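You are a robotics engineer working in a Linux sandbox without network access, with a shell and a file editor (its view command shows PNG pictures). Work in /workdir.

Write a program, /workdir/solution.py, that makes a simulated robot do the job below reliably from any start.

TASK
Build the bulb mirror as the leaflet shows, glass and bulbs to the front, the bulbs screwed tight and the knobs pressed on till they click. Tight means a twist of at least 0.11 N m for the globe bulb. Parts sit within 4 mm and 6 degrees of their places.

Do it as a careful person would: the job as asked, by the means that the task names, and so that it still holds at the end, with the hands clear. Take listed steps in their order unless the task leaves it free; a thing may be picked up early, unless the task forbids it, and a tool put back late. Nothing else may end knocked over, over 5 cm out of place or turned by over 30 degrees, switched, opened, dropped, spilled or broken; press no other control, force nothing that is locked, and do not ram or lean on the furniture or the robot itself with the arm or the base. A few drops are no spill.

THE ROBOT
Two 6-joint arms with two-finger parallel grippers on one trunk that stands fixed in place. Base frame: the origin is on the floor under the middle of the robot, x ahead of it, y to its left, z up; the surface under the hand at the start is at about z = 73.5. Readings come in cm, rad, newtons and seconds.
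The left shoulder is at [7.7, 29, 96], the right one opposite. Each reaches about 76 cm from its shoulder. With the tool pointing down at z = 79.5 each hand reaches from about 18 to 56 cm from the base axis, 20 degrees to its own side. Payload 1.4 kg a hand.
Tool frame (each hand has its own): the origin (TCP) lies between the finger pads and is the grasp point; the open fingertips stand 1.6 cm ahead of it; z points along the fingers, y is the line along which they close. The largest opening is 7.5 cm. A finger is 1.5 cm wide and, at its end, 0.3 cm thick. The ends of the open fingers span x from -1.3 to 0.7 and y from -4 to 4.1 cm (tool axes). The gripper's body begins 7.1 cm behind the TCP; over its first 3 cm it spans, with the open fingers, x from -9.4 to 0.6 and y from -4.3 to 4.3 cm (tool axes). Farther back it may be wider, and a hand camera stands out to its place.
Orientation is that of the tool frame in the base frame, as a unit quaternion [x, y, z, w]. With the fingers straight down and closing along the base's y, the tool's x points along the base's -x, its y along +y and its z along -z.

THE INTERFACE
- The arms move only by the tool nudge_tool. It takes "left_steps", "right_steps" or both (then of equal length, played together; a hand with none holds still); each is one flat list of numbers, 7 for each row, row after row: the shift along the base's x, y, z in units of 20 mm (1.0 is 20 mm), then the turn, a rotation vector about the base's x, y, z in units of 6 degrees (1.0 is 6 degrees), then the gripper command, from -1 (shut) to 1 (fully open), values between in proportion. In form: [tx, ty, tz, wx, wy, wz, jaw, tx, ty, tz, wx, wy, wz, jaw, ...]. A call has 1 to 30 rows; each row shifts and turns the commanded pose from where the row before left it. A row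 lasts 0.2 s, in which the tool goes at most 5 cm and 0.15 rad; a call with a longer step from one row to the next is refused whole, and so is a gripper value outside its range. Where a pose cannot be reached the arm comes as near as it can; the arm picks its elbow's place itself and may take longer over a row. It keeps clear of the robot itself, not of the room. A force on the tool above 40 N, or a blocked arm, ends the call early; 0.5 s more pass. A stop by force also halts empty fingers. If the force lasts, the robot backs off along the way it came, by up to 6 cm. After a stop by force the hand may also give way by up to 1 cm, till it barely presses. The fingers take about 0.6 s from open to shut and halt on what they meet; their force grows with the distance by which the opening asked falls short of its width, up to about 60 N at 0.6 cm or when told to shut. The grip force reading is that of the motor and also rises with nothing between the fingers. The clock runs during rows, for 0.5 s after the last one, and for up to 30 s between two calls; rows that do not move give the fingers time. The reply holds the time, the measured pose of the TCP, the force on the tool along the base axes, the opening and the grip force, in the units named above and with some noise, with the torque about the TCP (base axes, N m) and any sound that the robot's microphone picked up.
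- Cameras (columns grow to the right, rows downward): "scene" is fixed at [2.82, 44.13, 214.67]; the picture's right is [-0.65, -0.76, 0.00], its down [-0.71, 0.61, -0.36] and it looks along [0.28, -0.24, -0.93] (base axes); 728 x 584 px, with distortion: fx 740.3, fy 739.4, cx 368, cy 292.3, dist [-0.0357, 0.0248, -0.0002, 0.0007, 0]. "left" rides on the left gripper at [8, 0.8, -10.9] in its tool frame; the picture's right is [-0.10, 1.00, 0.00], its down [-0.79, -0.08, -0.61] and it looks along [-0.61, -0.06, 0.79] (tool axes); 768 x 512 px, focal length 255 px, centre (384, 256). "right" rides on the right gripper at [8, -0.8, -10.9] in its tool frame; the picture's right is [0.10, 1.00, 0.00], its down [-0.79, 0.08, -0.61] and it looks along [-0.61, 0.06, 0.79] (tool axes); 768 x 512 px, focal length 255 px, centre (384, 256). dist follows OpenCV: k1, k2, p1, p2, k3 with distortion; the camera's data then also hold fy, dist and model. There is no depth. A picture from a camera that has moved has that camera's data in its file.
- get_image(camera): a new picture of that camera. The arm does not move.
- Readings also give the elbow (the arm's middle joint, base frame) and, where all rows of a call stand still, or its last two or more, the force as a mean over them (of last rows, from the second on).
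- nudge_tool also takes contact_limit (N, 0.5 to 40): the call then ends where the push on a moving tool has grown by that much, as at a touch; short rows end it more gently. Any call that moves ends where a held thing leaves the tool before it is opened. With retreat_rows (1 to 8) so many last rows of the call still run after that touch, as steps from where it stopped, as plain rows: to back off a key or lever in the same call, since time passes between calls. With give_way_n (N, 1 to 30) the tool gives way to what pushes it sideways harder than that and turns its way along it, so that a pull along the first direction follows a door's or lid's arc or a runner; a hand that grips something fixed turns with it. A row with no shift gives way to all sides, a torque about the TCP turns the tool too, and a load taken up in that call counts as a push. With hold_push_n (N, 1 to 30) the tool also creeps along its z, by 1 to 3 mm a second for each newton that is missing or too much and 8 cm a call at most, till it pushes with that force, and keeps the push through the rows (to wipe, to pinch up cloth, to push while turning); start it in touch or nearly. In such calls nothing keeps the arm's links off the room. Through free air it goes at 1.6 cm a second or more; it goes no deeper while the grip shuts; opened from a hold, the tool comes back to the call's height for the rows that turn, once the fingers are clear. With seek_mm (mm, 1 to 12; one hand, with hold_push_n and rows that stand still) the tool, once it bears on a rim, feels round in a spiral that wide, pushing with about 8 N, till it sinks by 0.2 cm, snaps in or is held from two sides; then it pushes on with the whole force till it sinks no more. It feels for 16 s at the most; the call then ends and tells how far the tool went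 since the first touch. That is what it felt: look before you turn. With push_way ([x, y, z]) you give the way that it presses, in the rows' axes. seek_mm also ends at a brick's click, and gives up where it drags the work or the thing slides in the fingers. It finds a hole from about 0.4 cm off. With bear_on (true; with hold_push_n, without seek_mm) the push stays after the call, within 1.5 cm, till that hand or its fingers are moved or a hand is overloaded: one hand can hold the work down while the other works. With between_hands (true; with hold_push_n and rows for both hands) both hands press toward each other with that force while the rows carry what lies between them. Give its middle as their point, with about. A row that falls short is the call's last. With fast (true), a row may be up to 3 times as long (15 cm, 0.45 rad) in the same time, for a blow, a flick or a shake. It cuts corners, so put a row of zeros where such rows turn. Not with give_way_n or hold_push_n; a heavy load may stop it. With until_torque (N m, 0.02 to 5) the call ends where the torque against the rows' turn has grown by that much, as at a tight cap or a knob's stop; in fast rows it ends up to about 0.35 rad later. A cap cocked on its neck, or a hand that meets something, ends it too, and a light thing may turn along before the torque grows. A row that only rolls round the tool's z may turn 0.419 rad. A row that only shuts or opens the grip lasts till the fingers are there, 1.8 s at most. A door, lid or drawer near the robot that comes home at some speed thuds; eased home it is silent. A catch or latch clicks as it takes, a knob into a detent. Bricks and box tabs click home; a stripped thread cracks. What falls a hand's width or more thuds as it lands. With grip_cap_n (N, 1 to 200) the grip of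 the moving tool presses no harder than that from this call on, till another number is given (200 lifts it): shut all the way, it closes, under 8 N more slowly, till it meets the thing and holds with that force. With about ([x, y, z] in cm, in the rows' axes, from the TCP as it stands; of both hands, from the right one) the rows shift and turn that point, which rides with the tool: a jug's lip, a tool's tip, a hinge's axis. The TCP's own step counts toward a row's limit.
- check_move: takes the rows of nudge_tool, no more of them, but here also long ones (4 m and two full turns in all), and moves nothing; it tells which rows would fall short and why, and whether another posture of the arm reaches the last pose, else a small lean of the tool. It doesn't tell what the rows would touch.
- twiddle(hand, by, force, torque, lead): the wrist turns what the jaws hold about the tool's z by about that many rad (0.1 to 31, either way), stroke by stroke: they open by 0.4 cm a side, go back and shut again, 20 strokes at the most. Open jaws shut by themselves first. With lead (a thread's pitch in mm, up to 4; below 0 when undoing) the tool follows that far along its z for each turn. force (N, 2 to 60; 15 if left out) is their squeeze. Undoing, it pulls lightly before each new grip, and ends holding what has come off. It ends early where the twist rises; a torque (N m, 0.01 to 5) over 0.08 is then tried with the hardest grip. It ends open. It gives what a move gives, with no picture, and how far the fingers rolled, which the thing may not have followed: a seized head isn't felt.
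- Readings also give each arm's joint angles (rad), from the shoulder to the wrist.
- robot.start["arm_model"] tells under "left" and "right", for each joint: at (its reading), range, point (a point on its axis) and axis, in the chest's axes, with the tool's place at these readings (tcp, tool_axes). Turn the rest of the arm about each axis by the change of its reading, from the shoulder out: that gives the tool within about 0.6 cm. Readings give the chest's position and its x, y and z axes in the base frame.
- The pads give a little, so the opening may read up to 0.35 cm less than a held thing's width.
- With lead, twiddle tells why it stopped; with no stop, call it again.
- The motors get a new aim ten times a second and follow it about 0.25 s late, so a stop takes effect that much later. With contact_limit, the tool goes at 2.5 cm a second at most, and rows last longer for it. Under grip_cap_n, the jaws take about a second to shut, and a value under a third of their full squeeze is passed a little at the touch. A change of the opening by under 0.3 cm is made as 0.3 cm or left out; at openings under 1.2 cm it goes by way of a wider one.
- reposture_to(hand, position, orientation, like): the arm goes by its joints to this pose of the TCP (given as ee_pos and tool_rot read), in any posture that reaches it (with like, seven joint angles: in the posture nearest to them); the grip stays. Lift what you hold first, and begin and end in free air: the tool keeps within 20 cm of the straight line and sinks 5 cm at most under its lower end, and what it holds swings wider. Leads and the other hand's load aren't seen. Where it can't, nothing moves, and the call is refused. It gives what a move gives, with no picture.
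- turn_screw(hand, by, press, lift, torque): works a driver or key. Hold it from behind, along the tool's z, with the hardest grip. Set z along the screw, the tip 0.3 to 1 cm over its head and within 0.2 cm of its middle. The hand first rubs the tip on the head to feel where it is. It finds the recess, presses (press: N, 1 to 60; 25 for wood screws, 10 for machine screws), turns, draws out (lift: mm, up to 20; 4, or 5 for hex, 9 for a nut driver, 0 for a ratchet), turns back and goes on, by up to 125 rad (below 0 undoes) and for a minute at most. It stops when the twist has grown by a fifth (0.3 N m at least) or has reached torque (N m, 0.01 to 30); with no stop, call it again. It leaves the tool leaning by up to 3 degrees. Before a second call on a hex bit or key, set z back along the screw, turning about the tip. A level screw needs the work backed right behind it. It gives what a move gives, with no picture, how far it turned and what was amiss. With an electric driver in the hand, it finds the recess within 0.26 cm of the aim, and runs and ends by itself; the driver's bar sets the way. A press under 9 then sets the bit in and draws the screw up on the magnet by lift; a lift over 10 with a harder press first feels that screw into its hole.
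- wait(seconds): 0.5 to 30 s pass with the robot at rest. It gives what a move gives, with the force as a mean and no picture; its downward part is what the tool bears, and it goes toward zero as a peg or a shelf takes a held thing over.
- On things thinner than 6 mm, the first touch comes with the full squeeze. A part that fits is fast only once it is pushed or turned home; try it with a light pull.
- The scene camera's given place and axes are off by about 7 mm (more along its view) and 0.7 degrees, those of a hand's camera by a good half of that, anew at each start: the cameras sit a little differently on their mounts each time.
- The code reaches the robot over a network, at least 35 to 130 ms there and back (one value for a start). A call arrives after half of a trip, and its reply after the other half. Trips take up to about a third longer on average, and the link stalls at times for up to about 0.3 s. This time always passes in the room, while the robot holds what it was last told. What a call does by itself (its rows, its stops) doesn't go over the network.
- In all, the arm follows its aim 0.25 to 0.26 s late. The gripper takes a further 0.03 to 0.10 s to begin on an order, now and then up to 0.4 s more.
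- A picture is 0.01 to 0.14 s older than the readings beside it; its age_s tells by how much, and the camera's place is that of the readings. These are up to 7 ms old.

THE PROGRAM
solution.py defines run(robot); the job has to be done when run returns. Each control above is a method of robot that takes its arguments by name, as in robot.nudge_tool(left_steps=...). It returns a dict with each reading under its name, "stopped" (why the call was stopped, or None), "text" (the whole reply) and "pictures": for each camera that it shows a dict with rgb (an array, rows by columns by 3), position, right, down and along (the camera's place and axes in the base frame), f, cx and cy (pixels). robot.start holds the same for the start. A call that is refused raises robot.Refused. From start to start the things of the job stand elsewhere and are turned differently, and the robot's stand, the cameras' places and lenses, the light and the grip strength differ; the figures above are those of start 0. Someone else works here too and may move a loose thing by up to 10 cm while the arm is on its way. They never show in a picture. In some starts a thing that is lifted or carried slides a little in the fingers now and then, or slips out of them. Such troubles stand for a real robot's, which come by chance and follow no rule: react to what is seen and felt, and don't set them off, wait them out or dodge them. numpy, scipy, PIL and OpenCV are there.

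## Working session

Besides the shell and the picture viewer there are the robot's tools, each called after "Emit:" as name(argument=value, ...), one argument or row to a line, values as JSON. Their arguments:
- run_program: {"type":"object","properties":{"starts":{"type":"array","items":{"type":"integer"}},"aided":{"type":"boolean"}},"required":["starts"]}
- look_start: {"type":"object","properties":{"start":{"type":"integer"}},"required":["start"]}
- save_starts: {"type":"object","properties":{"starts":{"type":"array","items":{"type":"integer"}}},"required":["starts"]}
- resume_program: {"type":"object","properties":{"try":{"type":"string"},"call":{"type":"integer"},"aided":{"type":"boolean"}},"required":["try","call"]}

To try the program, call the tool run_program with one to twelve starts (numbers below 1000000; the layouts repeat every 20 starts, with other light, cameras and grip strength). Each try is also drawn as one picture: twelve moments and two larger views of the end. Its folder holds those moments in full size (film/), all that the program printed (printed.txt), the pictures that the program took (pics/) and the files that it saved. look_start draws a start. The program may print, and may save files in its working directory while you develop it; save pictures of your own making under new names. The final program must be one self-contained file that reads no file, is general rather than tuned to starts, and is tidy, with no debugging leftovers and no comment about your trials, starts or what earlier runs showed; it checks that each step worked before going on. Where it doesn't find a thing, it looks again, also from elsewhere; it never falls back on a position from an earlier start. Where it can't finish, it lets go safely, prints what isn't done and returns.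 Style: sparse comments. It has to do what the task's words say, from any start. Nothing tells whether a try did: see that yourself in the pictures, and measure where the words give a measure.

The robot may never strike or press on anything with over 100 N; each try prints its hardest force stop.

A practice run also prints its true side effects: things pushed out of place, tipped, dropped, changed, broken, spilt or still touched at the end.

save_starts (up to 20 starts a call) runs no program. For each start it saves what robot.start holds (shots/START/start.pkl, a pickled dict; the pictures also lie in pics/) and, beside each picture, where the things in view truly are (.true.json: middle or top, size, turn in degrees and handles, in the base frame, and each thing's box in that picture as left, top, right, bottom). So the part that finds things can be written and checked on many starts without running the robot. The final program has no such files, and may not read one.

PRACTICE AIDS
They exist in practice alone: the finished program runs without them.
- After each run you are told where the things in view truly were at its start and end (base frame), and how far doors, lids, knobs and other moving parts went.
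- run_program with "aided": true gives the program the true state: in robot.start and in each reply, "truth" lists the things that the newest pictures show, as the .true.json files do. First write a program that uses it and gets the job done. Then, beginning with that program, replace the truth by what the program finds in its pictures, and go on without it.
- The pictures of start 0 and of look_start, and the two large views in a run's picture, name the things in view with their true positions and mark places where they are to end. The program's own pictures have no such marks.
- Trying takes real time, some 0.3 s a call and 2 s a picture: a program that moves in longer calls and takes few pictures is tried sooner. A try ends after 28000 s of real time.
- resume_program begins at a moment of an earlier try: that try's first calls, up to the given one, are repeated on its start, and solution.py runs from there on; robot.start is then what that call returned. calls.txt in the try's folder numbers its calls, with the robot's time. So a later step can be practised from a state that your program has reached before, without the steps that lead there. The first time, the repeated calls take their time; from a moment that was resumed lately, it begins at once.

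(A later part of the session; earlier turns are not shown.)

```bash
cd /workdir; wc -l src/*.py; cat src/i_hands.py
```

```text
   211 src/a_geom.py
   225 src/b_shape.py
   355 src/c_see.py
   116 src/d_arm.py
   284 src/e_rig.py
   183 src/f_find.py
   215 src/g_grasp.py
   309 src/h_plan.py
   382 src/i_hands.py
   332 src/j_fit.py
   308 src/k_build.py
    11 src/l_run.py
  2931 total


# ---------------------------------------------------------------- looking, picking and moving things

class Lost(Failed):
    """A thing is not where it was believed to be."""

    def __init__(self, thing, dropped=False):
        super().__init__(f'the {thing.kind} ' + ('has slipped from the fingers' if dropped else 'is not where it was'))
        self.thing, self.dropped = thing, dropped


GRIP = {'post': 55, 'rail': 55, 'pane': 55, 'bulb': 20, 'knob': 55, 'finial': 25}
RATTLE = {'bulb': (spread((0.05, 0.05, 0.1), (8, 8, 0)), PIVOT), 'pane': (spread((0.25, 0.05, 0.03), (1.8, 0, 0.3)), EYE)}


def rattled(thing, share=1.0):
    """How a part may have shifted in its holder."""
    sigma, pivot = RATTLE[thing.kind]
    return thing, share * sigma, thing.local @ pivot


def centred(local, thing):
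    """A part's pose in the hand once the pads have squared it up."""
    axes = local[:3, :3]
    k = abs(axes[1]).argmax()
    if thing.kind not in SMALL:
        twist = np.cross(axes[:, k] * np.sign(axes[1, k]), Y)
    else:
        twist = np.zeros(3) if thing.kind == 'bulb' else np.cross(axes[:, 2], unit(axes[:, 2] * (1, 0, 1)))
    local = exp6(np.r_[0, 0, 0, twist]) @ local
    return move(-Y * apply(local, centre_of(thing))[1]) @ local


class Hands(Planner):
    """Skills of the two hands."""

    def note(self, *words):
        pass

    def send(self, arm, path, **options):
        through = super().send(arm, path, **options)
        for hand in self.belief.arms:
            thing = self.held(hand)
            if thing and hand.gap < max(HANDLING[thing.kind].widths.min() - 0.7, 0.08):
                self.belief.put(thing, None, thing.pose(), spread(0.1, 1))
                raise Lost(thing, dropped=True)
        return through

    def sighted(self, view, thing, shifts=()):
        """Whether a thing shows in a picture, if need be after allowing for shifts (what, how much, about where)."""
        found = view.matches.get(thing)
        for shift in shifts:
            if found is None or found.good:
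                break
            before = self.belief.P.copy()
            self.belief.loosen(*shift)
            found = self.belief.match(view, thing)
            if found and found.good and found.score > 0.5:
                self.belief.update(*found.measurement)
                view.matches.update(self.belief.observe(view))
            else:
                self.belief.P = before
            found = view.matches.get(thing)
        return bool(found and found.good)

    def mirror_seen(self):
        """Whether the newest picture shows the mirror, perhaps a little off its place."""
        shifts = [(self.base, spread((k, k, 0.02), (0.1, 0.1, 4 * k))) for k in (0.3, 1.1)]
        parts = [t for t in self.mirror() if t in self.view.matches and t.kind in ('base', 'post', 'rail')]
        return any(self.view.matches[t].good for t in parts) or any(self.sighted(self.view, t, shifts) for t in parts)

    def spot(self, arm, thing):
        """Looks at a thing that lies on the table or is held."""
        view = self.look(arm)
        if thing is self.base:
            return self.mirror_seen()
        if isinstance(thing.parent, Arm):
            shifts = [(thing, spread((k, 0.02, k), (1, 8 * k, 1)), EYE) for k in (0.25, 0.7)]
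        else:
            movers = [t for t in (thing.parent, thing) if t and not self.sighted(view, t)]
            shifts = [(t, spread((k, k, 0.03), (0.2, 0.2, 4 * k))) for k in (0.4, 1.2) for t in movers]
            if thing.kind in RATTLE and thing.parent:
                shifts = [rattled(thing, 1.5)] + shifts
        return self.sighted(view, thing, shifts)

    def sweep_boxes(self, arm, sweep):
        load = self.held(arm)
        return np.vstack([arm.boxes(q, 1) for q in sweep] + [load.boxes(arm.pose(q) @ load.local) for q in sweep if load])

    def watch(self, arm, points, sweep=(), near=(13, 28), rate=None):
        """Brings the arm's camera to bear on points, clear of the other arm's coming poses (joint readings)."""
        boxes = np.vstack([self.obstacles(arm)] + ([self.sweep_boxes(self.other(arm), sweep)] if len(sweep) else []))
        q, seen, eye = vantages(self, arm, points, boxes, self.obstacles(arm, sight=True), near)
        if not len(q) or seen.max() == 0:
            return False
        sight = eye - points.mean(0)
        score = 3 * seen / seen.max() - norm(sight) / 12 - abs(q - arm.q).max(1) / 4 + (rate(unit(sight)) if rate else 0)
        for k in np.argsort(-score)[:3]:
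            try:
                self.go(arm, q[k])
                return True
            except Blocked:
                continue
        return False

    def park(self, arm):
        """Takes an arm out to its side; where the other one has it hemmed in, that one goes first."""
        aside = {hand: tool((27, 42 * hand.side, 104), 20 * hand.side, 15) for hand in self.belief.arms}
        try:
            self.go(arm, aside[arm])
        except Blocked:
            for hand in (self.other(arm), arm):
                self.go(hand, aside[hand])

    def make_way(self, arm, sweep):
        """Takes an idle arm out of the space that the other one is about to use."""
        if self.clearance(arm, arm.q, self.sweep_boxes(self.other(arm), sweep))[0] < 2.5 and not self.held(arm):
            self.park(arm)

    def travel(self, arm, T):
        """Moves a hand through free space, with the idle one out of its way."""
        if not joint_room(arm.solve(T)) > 1.5:
            raise Blocked(f'a place lies out of the {arm.name} arm\'s reach')
        self.make_way(self.other(arm), subdivide(arm.q, arm.solve(T), 15 * DEG)[1:])
        try:
            self.go(arm, T)
        except Blocked:
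            if self.held(self.other(arm)):
                raise
            self.park(self.other(arm))
            self.go(arm, T)

    def close_in(self, arm, thing, grasp, opening):
        """Brings the open fingers round a thing, looking on the way."""
        self.grip(arm, opening)
        self.travel(arm, thing.pose() @ grasp @ move(0, 0, -4))
        for back in (4, 2.4):
            expected = thing.pose() @ grasp
            if not self.spot(arm, thing) and back == 4:
                raise Lost(thing)
            change = norm(difference(thing.pose() @ grasp, expected) * (1, 1, 1, 6, 6, 6))
            if change > 0.6:
                (self.travel if change > 1.5 and back == 4 else self.step)(arm, thing.pose() @ grasp @ move(0, 0, -back))
            self.step(arm, thing.pose() @ grasp @ move(0, 0, -2.4 * (back == 4)))
        if norm(difference(thing.pose() @ grasp, arm.pose())[:3]) > 0.15:
            self.step(arm, thing.pose() @ grasp)

    def clasp(self, arm, thing, width):
        """Shuts the fingers on a part."""
        if not max(width - 0.5, 0.08) < self.grip(arm, 0, grip_cap_n=GRIP[thing.kind]) < width + 0.35:
            self.let_go(arm, max(width, arm.gap))
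            raise Lost(thing)
        local = centred(inv(arm.pose()) @ thing.pose(), thing)
        self.belief.put(thing, arm, local, spread((0.12, 0.04, 0.12), (0.6, 2, 0.6)), EYE)

    def seize(self, arm, thing, index):
        how = HANDLING[thing.kind]
        self.close_in(arm, thing, how.grasps[index], how.widths[index] + SPARE[thing.kind])
        self.note('grasp', arm, thing, thing.pose() @ how.grasps[index])
        self.clasp(arm, thing, how.widths[index])

    def pick(self, arm, thing, index):
        for alike in self.loose(thing.kind) * (thing.kind in RATTLE):
            self.belief.loosen(*rattled(alike))
        self.belief.respin(thing, HANDLING[thing.kind].twins[rate_picks(self, arm, thing)[:, index].argmax()])
        holder = inv(self.bulb_tray.pose()) @ thing.pose()
        self.seize(arm, thing, index)
        thing.origin = self.bulb_tray.pose() @ holder if thing.kind in RATTLE else thing.pose()
        arm.anchor()
        self.line(arm, move(Z * LIFT) @ arm.pose(), 0.8)
        self.spot(arm, thing)

    def let_go(self, arm, width, back=3.5):
        self.grip(arm, width + 0.9)
        arm.anchor()
        self.line(arm, arm.pose() @ move(0, 0, -back), 1.0)
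        self.step_clear(arm, 0.7)

    def step_clear(self, arm, berth):
        """Draws an empty hand up or back until nothing is near it or between its fingers."""
        up, back = np.array([(0, 0), (0, 1.5), (1.5, 0), (0, 3), (3, 0), (2, 2), (0, 5), (5, 0), (4, 4), (8, 2)]).T
        ends = move(up[:, None] * Z) @ arm.pose() @ move(0, 0, -back)
        q, boxes = arm.solve(ends), self.obstacles(arm)
        free = np.minimum(self.clearance(arm, q, boxes, 0), self.clearance(arm, q, boxes))
        passing = self.clearance(arm, (q + arm.q) / 2, boxes)
        best = np.where(passing >= min(passing[0], 1) - 0.1, np.minimum(free, berth), -9).argmax()
        if free[best] > free[0] + 0.2:
            arm.anchor()
            self.line(arm, ends[best])

    def hand_over(self, arm, thing, merit):
        """The other hand fetches a part and passes it to this one; gives this hand's grasp."""
        how, giver = HANDLING[thing.kind], self.other(arm)
        i, j, meeting = self.plan_handover(thing, arm, merit, rate_picks(self, giver, thing).max(0) - how.costs)
        self.pick(giver, thing, i)
        self.travel(giver, meeting @ inv(thing.local))
        self.spot(giver, thing)
        self.seize(arm, thing, j)
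        self.let_go(giver, how.widths[i], 4)
        self.spot(arm, thing)
        return j

    def put_down(self, arm, thing, pose):
        """Lowers a part until it stands, and lets go."""
        self.travel(arm, move(Z * 2.5) @ pose @ inv(thing.local))
        self.spot(arm, thing)
        self.step(arm, move(Z * 0.9) @ pose @ inv(thing.local))
        arm.brace()
        rest = arm.force[2]
        for height in np.arange(0.5, -0.9, -0.3):
            self.step(arm, move(Z * height) @ pose @ inv(thing.local))
            if arm.force[2] - rest > 2.5:
                break
        self.relax(arm)
        self.belief.put(thing, None, move(*thing.pose()[:2, 3], pose[2, 3]) @ frame(pose[:3, :3], np.zeros(3)),
                        spread((0.4, 0.4, 0.05), (0.3, 0.3, 2)))
        self.let_go(arm, arm.gap + 0.2)

    def relay(self, arm, thing, merit=None, avoid=()):
        carries = rate_picks(self, arm, thing).max(0) - HANDLING[thing.kind].costs
        index, pose = self.plan_relay(thing, arm, carries, merit, avoid)
        self.pick(arm, thing, index)
        self.put_down(arm, thing, pose)

    def fetch(self, arm, thing, merit):
        """Gets a part into a grasp of merit; gives that grasp's index."""
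        for _ in range(3):
            ease = rate_picks(self, arm, thing).max(0)
            score = merit + np.where(ease > 0, ease / 2, -20)
            if score.max() > (max(merit.max() - 0.5, -2) if thing.kind in SMALL else -2):
                break
            if thing.kind not in SMALL:
                return self.hand_over(arm, thing, merit)
            try:
                self.relay(arm, thing, merit)
            except NoPlan:
                break
        if score.max() < -2:
            raise NoPlan(f'the {thing.kind} cannot be gripped as it has to be')
        self.pick(arm, thing, score.argmax())
        return score.argmax()

    def look_over(self, arm, thing, near=(16, 28)):
        """Takes a good look at a thing from somewhere else."""
        probes = thing.shape.probes
        points = apply(thing.pose(), probes[:: len(probes) // 20 + 1, :3])
        self.watch(arm, np.vstack([points + Z * (0.3 + probes[0, 3]), around(move(points.mean(0)), 2.5, [1.5])]),
                   near=near, rate=lambda u: u[:, 2] + 0.3 * self.belief.rng.normal(size=len(u)))
        return self.spot(arm, thing)

    def haul(self, arm, thing, way):
        """Slides what the hand grips along the table, making up for the arm's give; tells whether the grip held."""
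        arm.brace()
        hold, rest, width = inv(thing.pose()) @ arm.pose(), arm.force[2], arm.gap
        for poses in np.array_split(way, len(way) // 5 + 1) + [way[-1:]] * 4:
            left = difference(way[-1], thing.pose())
            if norm(left[:2]) < 0.35 and abs(left[5]) < 1.5 * DEG or norm(arm.force) > 24:
                break
            lift = move(Z * np.clip((arm.force[2] - rest + 1) / 25, -0.15, 0.3))
            arm.anchor()
            moved = self.trace(arm, lift @ poses @ inv(level(thing.pose())) @ arm.pose(), 1.2)
            self.note('haul', left, arm.force, arm.torque, arm.gap)
            if arm.gap < width / 2:
                return False
            thing.local = level(arm.pose() @ inv(hold))
            if not moved:
                break
        self.relax(arm)
        thing.local = level(arm.pose() @ inv(hold))
        return True

    def unsettle(self, arm, thing, shift, degrees):
        """Takes the base or a tray to be only about where the hand has slid it."""
        self.belief.put(thing, None, thing.local, spread((0, 0, 0.05), 0.2))
        self.belief.loosen(thing, spread((shift, shift, 0), (0, 0, degrees)), move(arm.pose()[:3, 3]))

    def drag(self, thing, way):
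        """Slides the bare base or a tray along the table, as far along the way as one grip allows."""
        handles, width = (wall_handles(), WALL) if thing is self.base else (rim_handles(), RIM)
        arm, handle, count = self.choose_handle(thing, way, *handles, width + 1.2)
        if count < min(4, len(way)):
            raise NoPlan(f'no hand can move the {thing.kind}')
        self.note('drag', arm.name, count, len(way))
        self.make_way(self.other(arm), arm.solve(way[:count:4] @ handle))
        self.close_in(arm, thing, handle, width + 1.3)
        if not max(width - 0.55, 0.05) < self.grip(arm, 0, grip_cap_n=55) < width + 0.45:
            self.let_go(arm, width + 0.3)
            raise Lost(thing)
        doubt = 1 if self.haul(arm, thing, way[1:count]) else 3
        self.unsettle(arm, thing, 0.5 * doubt, 4 * doubt)
        self.let_go(arm, width + 0.3, 4)
        if not self.spot(arm, thing) and not self.look_over(arm, thing, (22, 32)):
            raise Lost(thing)

    def shove(self, k, length):
        """Pushes the base, with what stands on it, low down with the shut fingertips."""
        arm, handle, count = self.rate_push(level(self.base.pose()), k, length)
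        self.note('shove', arm.name, PUSH_PLACES[k][:2, 3], k % 3, count)
        self.make_way(self.other(arm), arm.solve(self.base.pose() @ PUSH_ARCS[k, :count + 1:3] @ handle))
        self.close_in(arm, self.base, handle, 0)
        way = level(self.base.pose()) @ PUSH_ARCS[k, :count + 1]
        poses, tip = way @ PUSH_PLACES[k] @ move(0.2, 0, 0) @ inv(PUSH_PLACES[k] @ STANDOFF) @ handle, (-0.3, 0, 1.6)
        arm.brace()
        rest, force = arm.force[2], 6.5 * (way[0] @ PUSH_PLACES[k])[:3, 0]
        for part in np.array_split(poses, count // 4 + 1) + [poses[-1:]] * 3:
            arm.anchor()
            ramp = np.minimum(np.arange(len(part)) / 2 + 0.5, 1)[:, None]
            moved = self.trace(arm, part, 1.0, ramp * arm.flex(force, tip))
            force = Z * 0.8 * (arm.force[2] - rest)
            off = norm((apply(poses, tip) - apply(arm.pose(), tip))[:, :2])
            self.note('push', off.argmin(), off.min().round(2), apply(arm.pose(), tip)[2] - TABLE, arm.force)
            if not moved or off.argmin() == count or norm(arm.force) > 26:
                break
        self.base.local = way[off.argmin()]
        self.note('guess', planar(self.base.local) * (1, 1, 3.5))
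        self.unsettle(arm, self.base, 0.4 + 0.02 * count, 1.5 + 0.25 * count)
        self.relax(arm)
        aside = move(-(self.base.local @ PUSH_PLACES[k])[:3, 0]) @ arm.pose()
        self.trace(arm, np.concatenate([between(arm.pose(), aside), between(aside, aside @ move(0, 0, -3.5))]))
        self.look(arm)
        if not self.look_over(arm, self.base, (22, 32)):
            raise Lost(self.base)
        self.note('truly', planar(self.base.local) * (1, 1, 3.5))

    def miss(self, thing, goal):
        """How far a held part's leading points lie beside their way home, and how far above home."""
        keys = HANDLING[thing.kind].keys
        offsets = apply(inv(goal) @ thing.pose(), keys) - keys
        return norm(offsets[:, :2]).max(), offsets[:, 2].mean()

    def carry_to(self, arm, thing, T, **options):
        tip = apply(thing.local, HANDLING[thing.kind].keys.mean(0))
        return self.step(arm, T @ inv(thing.local), tip, 0.25 if thing.kind in ('pane', 'rail') else 0.6, **options)

    def press(self, arm, thing, goal):
        """Feeds a part home, wriggling it where it catches."""
        stroke, axis = HANDLING[thing.kind].stroke, goal[:3, 2]
        rest, wriggles, self.sounds = arm.force, 0, []
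        arm.brace()
        for _ in range(40):
            height = self.miss(thing, goal)[1]
            stride = 0.35 if height > stroke - 0.9 else np.clip(height - 0.5, 0.3, 2.5)
            moved = self.carry_to(arm, thing, goal @ move(0, 0, height - stride))
            left, push = self.miss(thing, goal)[1], min(arm.force @ axis + 1, (arm.force - rest) @ axis)
            self.note('press', arm, thing, goal, push)
            if self.heard('snap', 'click') or not moved or left < -1.0:
                return
            if push > 4.5 or push > 1.2 and height - left < 0.3 * stride:
                if thing.kind == 'knob' and left < 0.6:
                    return self.bear_down(arm, thing, axis, rest, 31)
                self.wriggle(arm, thing, goal)
                self.note('wriggled', arm, thing, goal)
                wriggles += 1
                if left < 0.3 or wriggles > 4:
                    return

    def wriggle(self, arm, thing, goal):
        """Bears straight on a part, where it stands highest, and stirs its leading points one after the other."""
        keys = apply(thing.local, HANDLING[thing.kind].keys)
        middle, heights = keys.mean(0), apply(inv(goal) @ arm.pose(), keys)[:, 2]
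        bearing = arm.flex(-5 * goal[:3, 2], middle + (keys[heights.argmax()] - middle) * min(np.ptp(heights), 0.6))
        stirs = [arm.flex((goal @ rz(60 * k))[:3, 0] * min(0.5 + 0.4 * k, 3, 30 / norm(keys[0])),
                          0.3 * middle + 0.7 * keys[k // 7 % len(keys)]) for k in range(14)]
        arm.anchor()
        upright = arm.solve(goal @ move(0, 0, self.miss(thing, goal)[1]) @ inv(thing.local))
        self.send(arm, upright + arm.strain() + bearing + np.vstack([np.zeros((2, 6)), stirs, np.zeros((2, 6))]))
        arm.anchor()
        self.follow(arm, subdivide(arm.q, arm.q + 0.8 * arm.strain())[1:], 1.0)
        arm.brace()

    def bear_down(self, arm, thing, axis, rest, limit):
        """Builds up a straight push on a part until it clicks."""
        start = thing.pose()[:3, 3]
        for _ in range(12):
            force = arm.force - rest
            change = 0.7 * (force - axis * (force @ axis)) - axis * 6
            arm.anchor()
            moved = self.follow(arm, subdivide(arm.q, arm.q + arm.flex(change, thing.local[:3, 3]))[1:], 0.7, rest=2)
            self.note('bear', (thing.pose()[:3, 3] - start).round(2), arm.force - rest)
            if self.heard('snap', 'click') or not moved or (arm.force - rest) @ axis > limit:
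                break
```

```bash
cd /workdir; cat src/h_plan.py
```

```text
# ---------------------------------------------------------------- planning

FOOTPRINT = np.c_[np.stack(grid(np.linspace(-13.5, 13.5, 15), np.linspace(-5, 5, 6), [1.6]), 1), np.full(90, 1.3)]


def best_sequence(values, first, trips, tolls):
    """The column for each row that gives the most value less the costs of the first trip and the later ones."""
    total, choices = values[-1], []
    for row, toll in zip(values[-2::-1], tolls[::-1]):
        onward = total - toll * trips
        total = row + onward.max(1)
        choices.append(onward.argmax(1))
    plan = [(total - first).argmax()]
    for choice in choices[::-1]:
        plan.append(choice[plan[-1]])
    return plan


class Planner(Finder):
    """Chooses hands, grasps and where the mirror stands."""

    def __init__(self, robot):
        super().__init__(robot)
        self.seats, self.front_edge, self.middle, self.homes, self.flaws = mirror_seats(), None, None, {}, []

    def group(self, thing):
        return [t for t in self.belief.things if t.known and thing in (t, t.parent)]

    def mirror(self):
        return self.group(self.base)

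    def free_arms(self):
        return [arm for arm in self.belief.arms if not self.held(arm)]

    def seat_pose(self, seat):
        """Where a seat truly is, given how the parts that carry it stand."""
        hosts = [host.thing.pose() @ inv(host.local) for host in seat.hosts] or [self.base.pose()]
        if len(hosts) == 1:
            return hosts[0] @ seat.local
        keys = apply(seat.local, seat.how.keys + Z * seat.how.stroke)
        a, b = apply(hosts[1], keys[0]), apply(hosts[0], keys[1])
        return move((a + b) / 2) @ rz(heading(b - a)) @ move(-keys.mean(0)) @ seat.local

    def mirror_boxes(self, stand, filled):
        return shifted(stand, np.vstack([self.base.boxes(EYE)] + [seat.boxes() for seat in filled]))

    def rate_seat(self, arm, seat, stand=None, grasp=None):
        """Ease of each twin and grasp at a seat, with the earlier seats filled."""
        stand = self.base.pose() if stand is None else stand
        before = self.seats[:self.seats.index(seat)]
        gone = self.loose(*{s.kind for s in before if not s.done} - {seat.kind}) + [seat.thing]
        boxes = np.vstack([self.obstacles(arm, gone + self.mirror(), other_arm=False), self.mirror_boxes(stand, before)])
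        poses, wanted = (seat.poses, seat.free) if grasp is None else (seat.approach(grasp[None]), True)
        return comfort(self, arm, stand @ poses, boxes, seat.how.width + 0.8, wanted=wanted)

    def offset(self, tray):
        return norm(difference(tray.pose(), self.homes[tray])[:2]) if tray in self.homes else 0

    def pulls(self, thing):
        """The distances by which the tray of a large part can be drawn toward the robot."""
        tray = thing.parent
        if tray is None or thing.kind in SMALL:
            return [0]
        most = min(10.5 - self.offset(tray), tray.pose()[0, 3] - 38)
        return np.linspace(0, most, int(most / 3.6) + 2) if most > 1.5 else [0]

    def supply_costs(self, thing, ignore=(), pull=None):
        """For each arm, what it costs to get a part into each grasp."""
        if pull is None:
            each = [self.supply_costs(thing, ignore, pull) for pull in self.pulls(thing)]
            return {arm: np.min([costs[arm] for costs in each], 0) for arm in self.belief.arms}
        how, carrier, costs = HANDLING[thing.kind], thing.parent or thing, {}
        home = carrier.local
        carrier.local = home @ move(0, -pull, 0)
        ease = {arm: rate_picks(self, arm, thing, ignore=ignore).max(0) for arm in self.belief.arms}
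        carrier.local = home
        direct = {arm: np.where(ease[arm] > 0, np.maximum(1.4 - ease[arm], 0) / 2, 20) for arm in ease}
        for arm in self.belief.arms:
            if thing.kind in SMALL or thing.kind == 'rail':
                regrasp = 1.0 + direct[arm].min() if thing.kind != 'rail' else 20
            else:
                regrasp = np.where(how.pairings(), (2.3 + 0.2 * how.costs + direct[self.other(arm)])[:, None], 20).min(0)
            costs[arm] = np.minimum(direct[arm], regrasp) + (0.4 + pull / 40) * (pull > 0)
        return costs

    def supplies(self, seats):
        """The supply costs for each of the coming seats, with the easiest parts used first."""
        costs, gone = [], []
        for kind, group in itertools.groupby(seats, lambda seat: seat.kind):
            parts, count = self.loose(kind), len(list(group))
            each = sorted((self.supply_costs(thing, gone) for thing in parts),
                          key=lambda cost: sum(c.mean() for c in cost.values()))
            costs += (each + [{arm: np.zeros(1) for arm in self.belief.arms}] * count)[:count]
            gone += parts
        return costs

    def stands(self, ignore):
        """Poses of the base on the free table between the trays."""
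        x, y, yaw = grid(self.front_edge + np.arange(6, 34, 2), self.middle + np.arange(-10, 11, 2),
                         np.arange(-60, 61, 10))
        T = move(x, y, TABLE) @ rz(yaw - 90)
        parts = [t.boxes() for t in self.loose('post', 'rail')] + [TRUNK]
        return T[self.fits(T, ignore, 0.8) & (room_for(T, FOOTPRINT, np.vstack(parts)) > 2.8)]

    def leeway(self, T, ignore=()):
        """Free space round the base at each of the poses T."""
        boxes = [self.obstacles(None, [*self.mirror(), *ignore], other_arm=False)[1:], TRUNK]
        boxes += [tray.boxes(home) for tray, home in self.homes.items()]
        return np.minimum(room_for(T, FOOTPRINT, np.vstack(boxes)), T[..., 0, 3] - self.front_edge - 4.5)

    def fits(self, T, ignore, berth):
        return self.leeway(T, ignore) > berth

    def presentable(self, T):
        """Whether the mirror may be left there: facing the robot, and all on the table."""
        return (abs(heading(T[:, :3, 1])) < 36) & (placed(T, FOOTPRINT)[..., 0].min(-1) > self.front_edge - 0.5)

    def reach_merits(self, seat, supply, T):
        """How well a seat is served at each stand, going by the arms' reach alone."""
        best = np.full(len(T), -9.0)
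        for arm in self.belief.arms:
            free = seat.free & (supply[arm] < 5)
            poses = (inv(arm.root) @ T)[:, None, None] @ seat.poses[free]
            cramped = ((poses @ inv(FLANGE))[..., :3, 3] < (23, 99, 92)).all(-1)
            room = joint_room(inverse(arm.side, poses) - arm.errors[0]) - 2 - 99 * cramped
            ease = np.full((len(T),) + free.shape, -9.0)
            ease[:, free] = ease_of(room.min(-1))
            best = np.maximum(best, (seat.merit(ease.swapaxes(0, 1))[0] - supply[arm]).max(1))
        return best

    def stand_merit(self, seat, supply, stand, wary):
        """How well a seat is served at one stand; wary, it marks down what is only just possible."""
        merit = -9
        for arm in self.belief.arms:
            ease = self.rate_seat(arm, seat, stand)
            merit = max(merit, (seat.merit(ease - wary * np.clip(2.5 * (1.2 - ease), 0, 1.2))[0] - supply[arm]).max())
        return min(merit + 1.5, 1) if seat.kind in ('knob', 'finial') else merit

    def choose_stand(self, seats):
        """Plans where the base stands for each coming seat; gives the way to the first stand and the seats it serves."""
        small, here = self.loose(*SMALL), self.base.pose()
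        T = self.stands(small)
        T = np.concatenate([[here], T[norm(planar(inv(here) @ T)) > 1.3]])
        supplies, merits = self.supplies(seats), np.ones((len(seats), len(T)))
        for row, seat, supply in zip(merits, seats, supplies):
            if seat.kind not in ('knob', 'finial'):
                allowed = np.flatnonzero(self.presentable(T) | (seat.kind != 'bulb'))
                row[:] = -9
                for part in np.array_split(allowed, len(allowed) // 100 + 1):
                    row[part] = self.reach_merits(seat, supply, T[part])
        trips = 1.2 + cdist(T[:, :2, 3], T[:, :2, 3]) / 30 + 1.2 * cdist(T[:, :2, 0], T[:, :2, 0])
        first = trips[0] * (1.3 if self.seats[0].done else 0.35)
        trips, first = (costs + 0.7 * ~self.fits(T, [], 0.8) for costs in (trips, first))
        np.fill_diagonal(trips, 0)
        first[0] = 0
        checked = merits < -2
        for attempt in range(90):
            values = np.where(merits > -2, merits + (0.1 + attempt / 100) * checked, -30)
            plan = best_sequence(values, first, trips, [1.3 + 2 * (a.kind == b.kind) for a, b in zip(seats, seats[1:])])
            count = leading(np.diff(plan) == 0) + 1
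            fresh = [(i, k) for i, k in enumerate(plan[:count if attempt > 15 else None]) if not checked[i, k]]
            for i, k in fresh:
                checked[i, k], merits[i, k] = True, self.stand_merit(seats[i], supplies[i], T[k], k > 0)
            if not fresh and merits[0, plan[0]] > -2:
                way = self.drag_way(T[plan[0]], small) if plan[0] else T[:1]
                if way is not None and (plan[0] == 0 or self.can_move(way)):
                    return way, seats[:count]
                first[plan[0]] = 99
        raise NoPlan(f'there is no place for the mirror from which a {seats[0].kind} can be fitted')

    def can_move(self, way):
        """Whether a hand can set the base on its way: by a grip while it is bare, else by a push."""
        if self.seats[0].done:
            return self.plan_push(way[-1]) is not None
        return self.choose_handle(self.base, way, *wall_handles(), WALL + 1.2)[2] >= min(4, len(way))

    def drag_way(self, goal, ignore):
        """Close poses along which the base can slide to a goal, or None."""
        start, rng = level(self.base.pose()), self.belief.rng
        yaw = wrap(heading(goal[:3, 0]) - heading(start[:3, 0]))
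        best = None
        for attempt in range(60):
            centres = [start[:3, 3], goal[:3, 3]]
            shares = [0, 1]
            if attempt:
                via = np.r_[max(goal[0, 3] + rng.normal(0, 4), self.front_edge + 6), self.middle + rng.normal(0, 2), TABLE]
                centres[1:1], shares[1:1] = [via, via], [rng.random() * 0.3, 1 - rng.random() * 0.3]
            knots = np.c_[centres, np.array(shares) * yaw / 4]
            knots = np.vstack([knots[:1]] + [subdivide(a, b, 0.7)[1:] for a, b in zip(knots, knots[1:])])
            way = move(knots[:, :3]) @ rz(heading(start[:3, 0]) + knots[:, 3] * 4)
            if self.fits(way[2:], ignore, 0.1).all():
                cost = len(way) + 30 * (not self.fits(way[2:], [], 0.1).all()) \
                    + 20 * (not self.fits(way[4:], ignore, 0.7).all() if len(way) > 4 else 0)
                if best is None or cost < best[0]:
                    best = cost, way
                if cost == len(way) and not attempt:
                    break

    def choose_handle(self, thing, way, handles, costs, opening, berth=0.0):
        """The arm and the tool pose on the base or tray that follow a way farthest, and how many poses that is."""
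        riders = np.vstack([t.boxes(EYE if t is thing else t.local) for t in self.group(thing)])
        riders = padded(np.delete(riders, 0 if thing is self.base else 2, 0), berth)
        poses, options = stack(handles, handles @ move(0, 0, -4)), []
        for arm in self.free_arms():
            boxes = self.obstacles(arm, self.group(thing), other_arm=False)
            count, least, going = np.zeros(len(handles), int), np.full(len(handles), 9.0), True
            for i in sorted({*range(0, len(way), 3), len(way) - 1}):
                near = np.vstack([boxes, shifted(way[i], riders)])
                ease = comfort(self, arm, way[i] @ poses, near, opening, wanted=going)
                going = ease > 0
                count[going], least[going] = i + 1, np.minimum(least, ease)[going]
            score = count / len(way) * 8 + least * (count > 0) - costs
            options.append((score.max(), arm, handles[score.argmax()], count[score.argmax()]))
        return max(options, key=lambda option: option[0])[1:]

    def rate_push(self, start, k, length=None):
        """Arm, tool pose just off the base and the number of strides for which push k is possible."""
        way = start @ PUSH_ARCS[k, :length]
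        way = way[:1 + leading(self.fits(way[1:], [], min(self.leeway(start) - 0.1, 0.6)))]
        handles, costs = fingertip_handles()
        arm, handle, count = self.choose_handle(self.base, way, PUSH_PLACES[k] @ STANDOFF @ handles, costs, 0, 1.3)
        return arm, handle, max(count - 1, 0)

    def plan_push(self, goal):
        """Index and length of the first of two pushes that bring the base nearest to a goal; None if none gains."""
        start, ends = level(self.base.pose()), PUSH_ARCS[:, 1:]
        rest, strides = planar(inv(start @ ends) @ goal), np.arange(ends.shape[1]) + 1
        effort = 1.1 + strides / 30 + 9 * (strides < 3)
        second = cdist(rest.reshape(-1, 3), planar(ends).reshape(-1, 3)).reshape(ends.shape[:2] * 2) + effort
        # What has gone too far away can hardly be pushed back.
        first = effort + np.maximum((start @ ends)[..., 0, 3] - max(start[0, 3], goal[0, 3], 45), 0)
        tried = set()
        for _ in range(250):
            costs = np.minimum(second.min((2, 3)), norm(rest)) + first
            k, i = np.unravel_index(costs.argmin(), costs.shape)
            m, j = np.unravel_index(second[k, i].argmin(), ends.shape[:2])
            if costs[k, i] > norm(planar(inv(start) @ goal)):
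                break
            if k not in tried:
                tried.add(k)
                first[k, self.rate_push(start, k)[2]:] = 99
                continue
            if second[k, i, m, j] >= norm(rest[k, i]):
                return k, i + 2
            count = min(self.rate_push(move(beyond, 0, 0) @ start @ ends[k, i], m)[2] for beyond in (0, 1.3))
            if count > j:
                return k, i + 2
            alike = norm(planar(inv(ends[k, i]) @ ends)) < 2.5
            second[alike, m if count else slice(m - m % 3, m - m % 3 + 3), count:] += 5
        return None

    def tray_pull(self, thing, arm, merit):
        """How far a part's tray has to come forward for the part to be gripped well."""
        return max(self.pulls(thing), key=lambda pull: (merit - self.supply_costs(thing, pull=pull)[arm]).max())

    def choose_part(self, seat):
        """The part and the arm for a seat, with the merit of each grasp there; None where nothing serves."""
        merits = {arm: seat.merit(self.rate_seat(arm, seat))[0] for arm in self.belief.arms}
        options = []
        for thing in self.loose(seat.kind):
            for arm, costs in self.supply_costs(thing).items():
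                score = (merits[arm] - costs).max()
                if score > -2:
                    options.append((score - 0.8 * seat.tried.count((thing, arm)), thing, arm, merits[arm]))
        return max(options, key=lambda option: option[0])[1:] if options else None

    def plan_handover(self, thing, arm, merit, gives):
        """The giver's grasp, this hand's grasp and the pose in which a part changes hands."""
        how, giver, rng = HANDLING[thing.kind], self.other(arm), self.belief.rng
        boxes = np.vstack([self.obstacles(arm, [thing], other_arm=False), TRUNK])
        pairs = np.argwhere(how.pairings() & (gives > -6)[:, None] & (merit > -2))
        count = 2500
        for i, j in pairs[np.argsort(-gives[pairs[:, 0]] - merit[pairs[:, 1]])][:80]:
            tilt = 14 if thing.kind == 'pane' else 60
            T = move(rng.uniform((27, -20, 86), (52, 25, 104), (count, 3))) @ rz(rng.uniform(0, 360, count)) \
                @ rx(rng.normal(0, tilt, count)) @ ry(rng.normal(0, tilt, count)) @ move(-centre_of(thing))
            q = [hand.solve(T[:, None] @ G @ move(0, 0, [0, -4])) for hand, G in zip((giver, arm), how.grasps[[i, j]])]
            room = np.minimum(joint_room(q[0]).min(1), joint_room(q[1]).min(1))
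            order = np.argsort(-np.minimum(room, 14) - 40 * T[:, 2, 2] * (thing.kind == 'pane'))
            for k in order[room[order] > 6][:60]:
                if room_for(T[k], thing.shape.probes, boxes) > 2.5 \
                        and self.clearance(giver, q[0][k], boxes[:-2]).min() > 1.5 \
                        and self.clearance(arm, q[1][k], boxes[:-2]).min() > 1.5 \
                        and self.clearance(arm, q[1][k], giver.boxes(q[0][k, 0], 1), how.width + 2).min() > 0.4:
                    return i, j, T[k]
        raise NoPlan(f'the {thing.kind} cannot be passed from hand to hand')

    def plan_relay(self, thing, arm, carries, merit=None, avoid=()):
        """A grasp with which to move a small part, and a free spot from which a grasp of merit can take it."""
        how, rng, count = HANDLING[thing.kind], self.belief.rng, 600
        boxes = np.vstack([self.obstacles(arm, [thing], other_arm=False), TRUNK, *avoid])
        spots = np.c_[self.front_edge + rng.uniform(3, 34, count), self.middle + arm.side * rng.uniform(-12, 46, count),
                      np.full(count, TABLE)]
        spots[:, 2] = self.floor_at(spots)
        free = room_for(move(spots), np.array([[0, 0, 1.5, 1.2]]), boxes[boxes[:, 11] + boxes[:, 14] > TABLE + 1])
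        spots = spots[free > 2]
        options = []
        for spot in spots[np.argsort(norm(spots - thing.pose()[:3, 3]))][::max(1, len(spots) // 24)]:
            there = rate_picks(self, arm, thing, move(spot), avoid=avoid[-1:])
            carry = carries + there.max(0)
            score = carry.max() + (0 if merit is None else (there.max(0) + merit).max())
            options.append((score - 0.025 * len(options), carry.argmax(), move(spot) @ how.twins[there[:, carry.argmax()].argmax()]))
        best = max(options, key=lambda option: option[0], default=[-9])
        if best[0] < -2:
            raise NoPlan(f'there is no free spot for the {thing.kind}')
        return best[1:]
```

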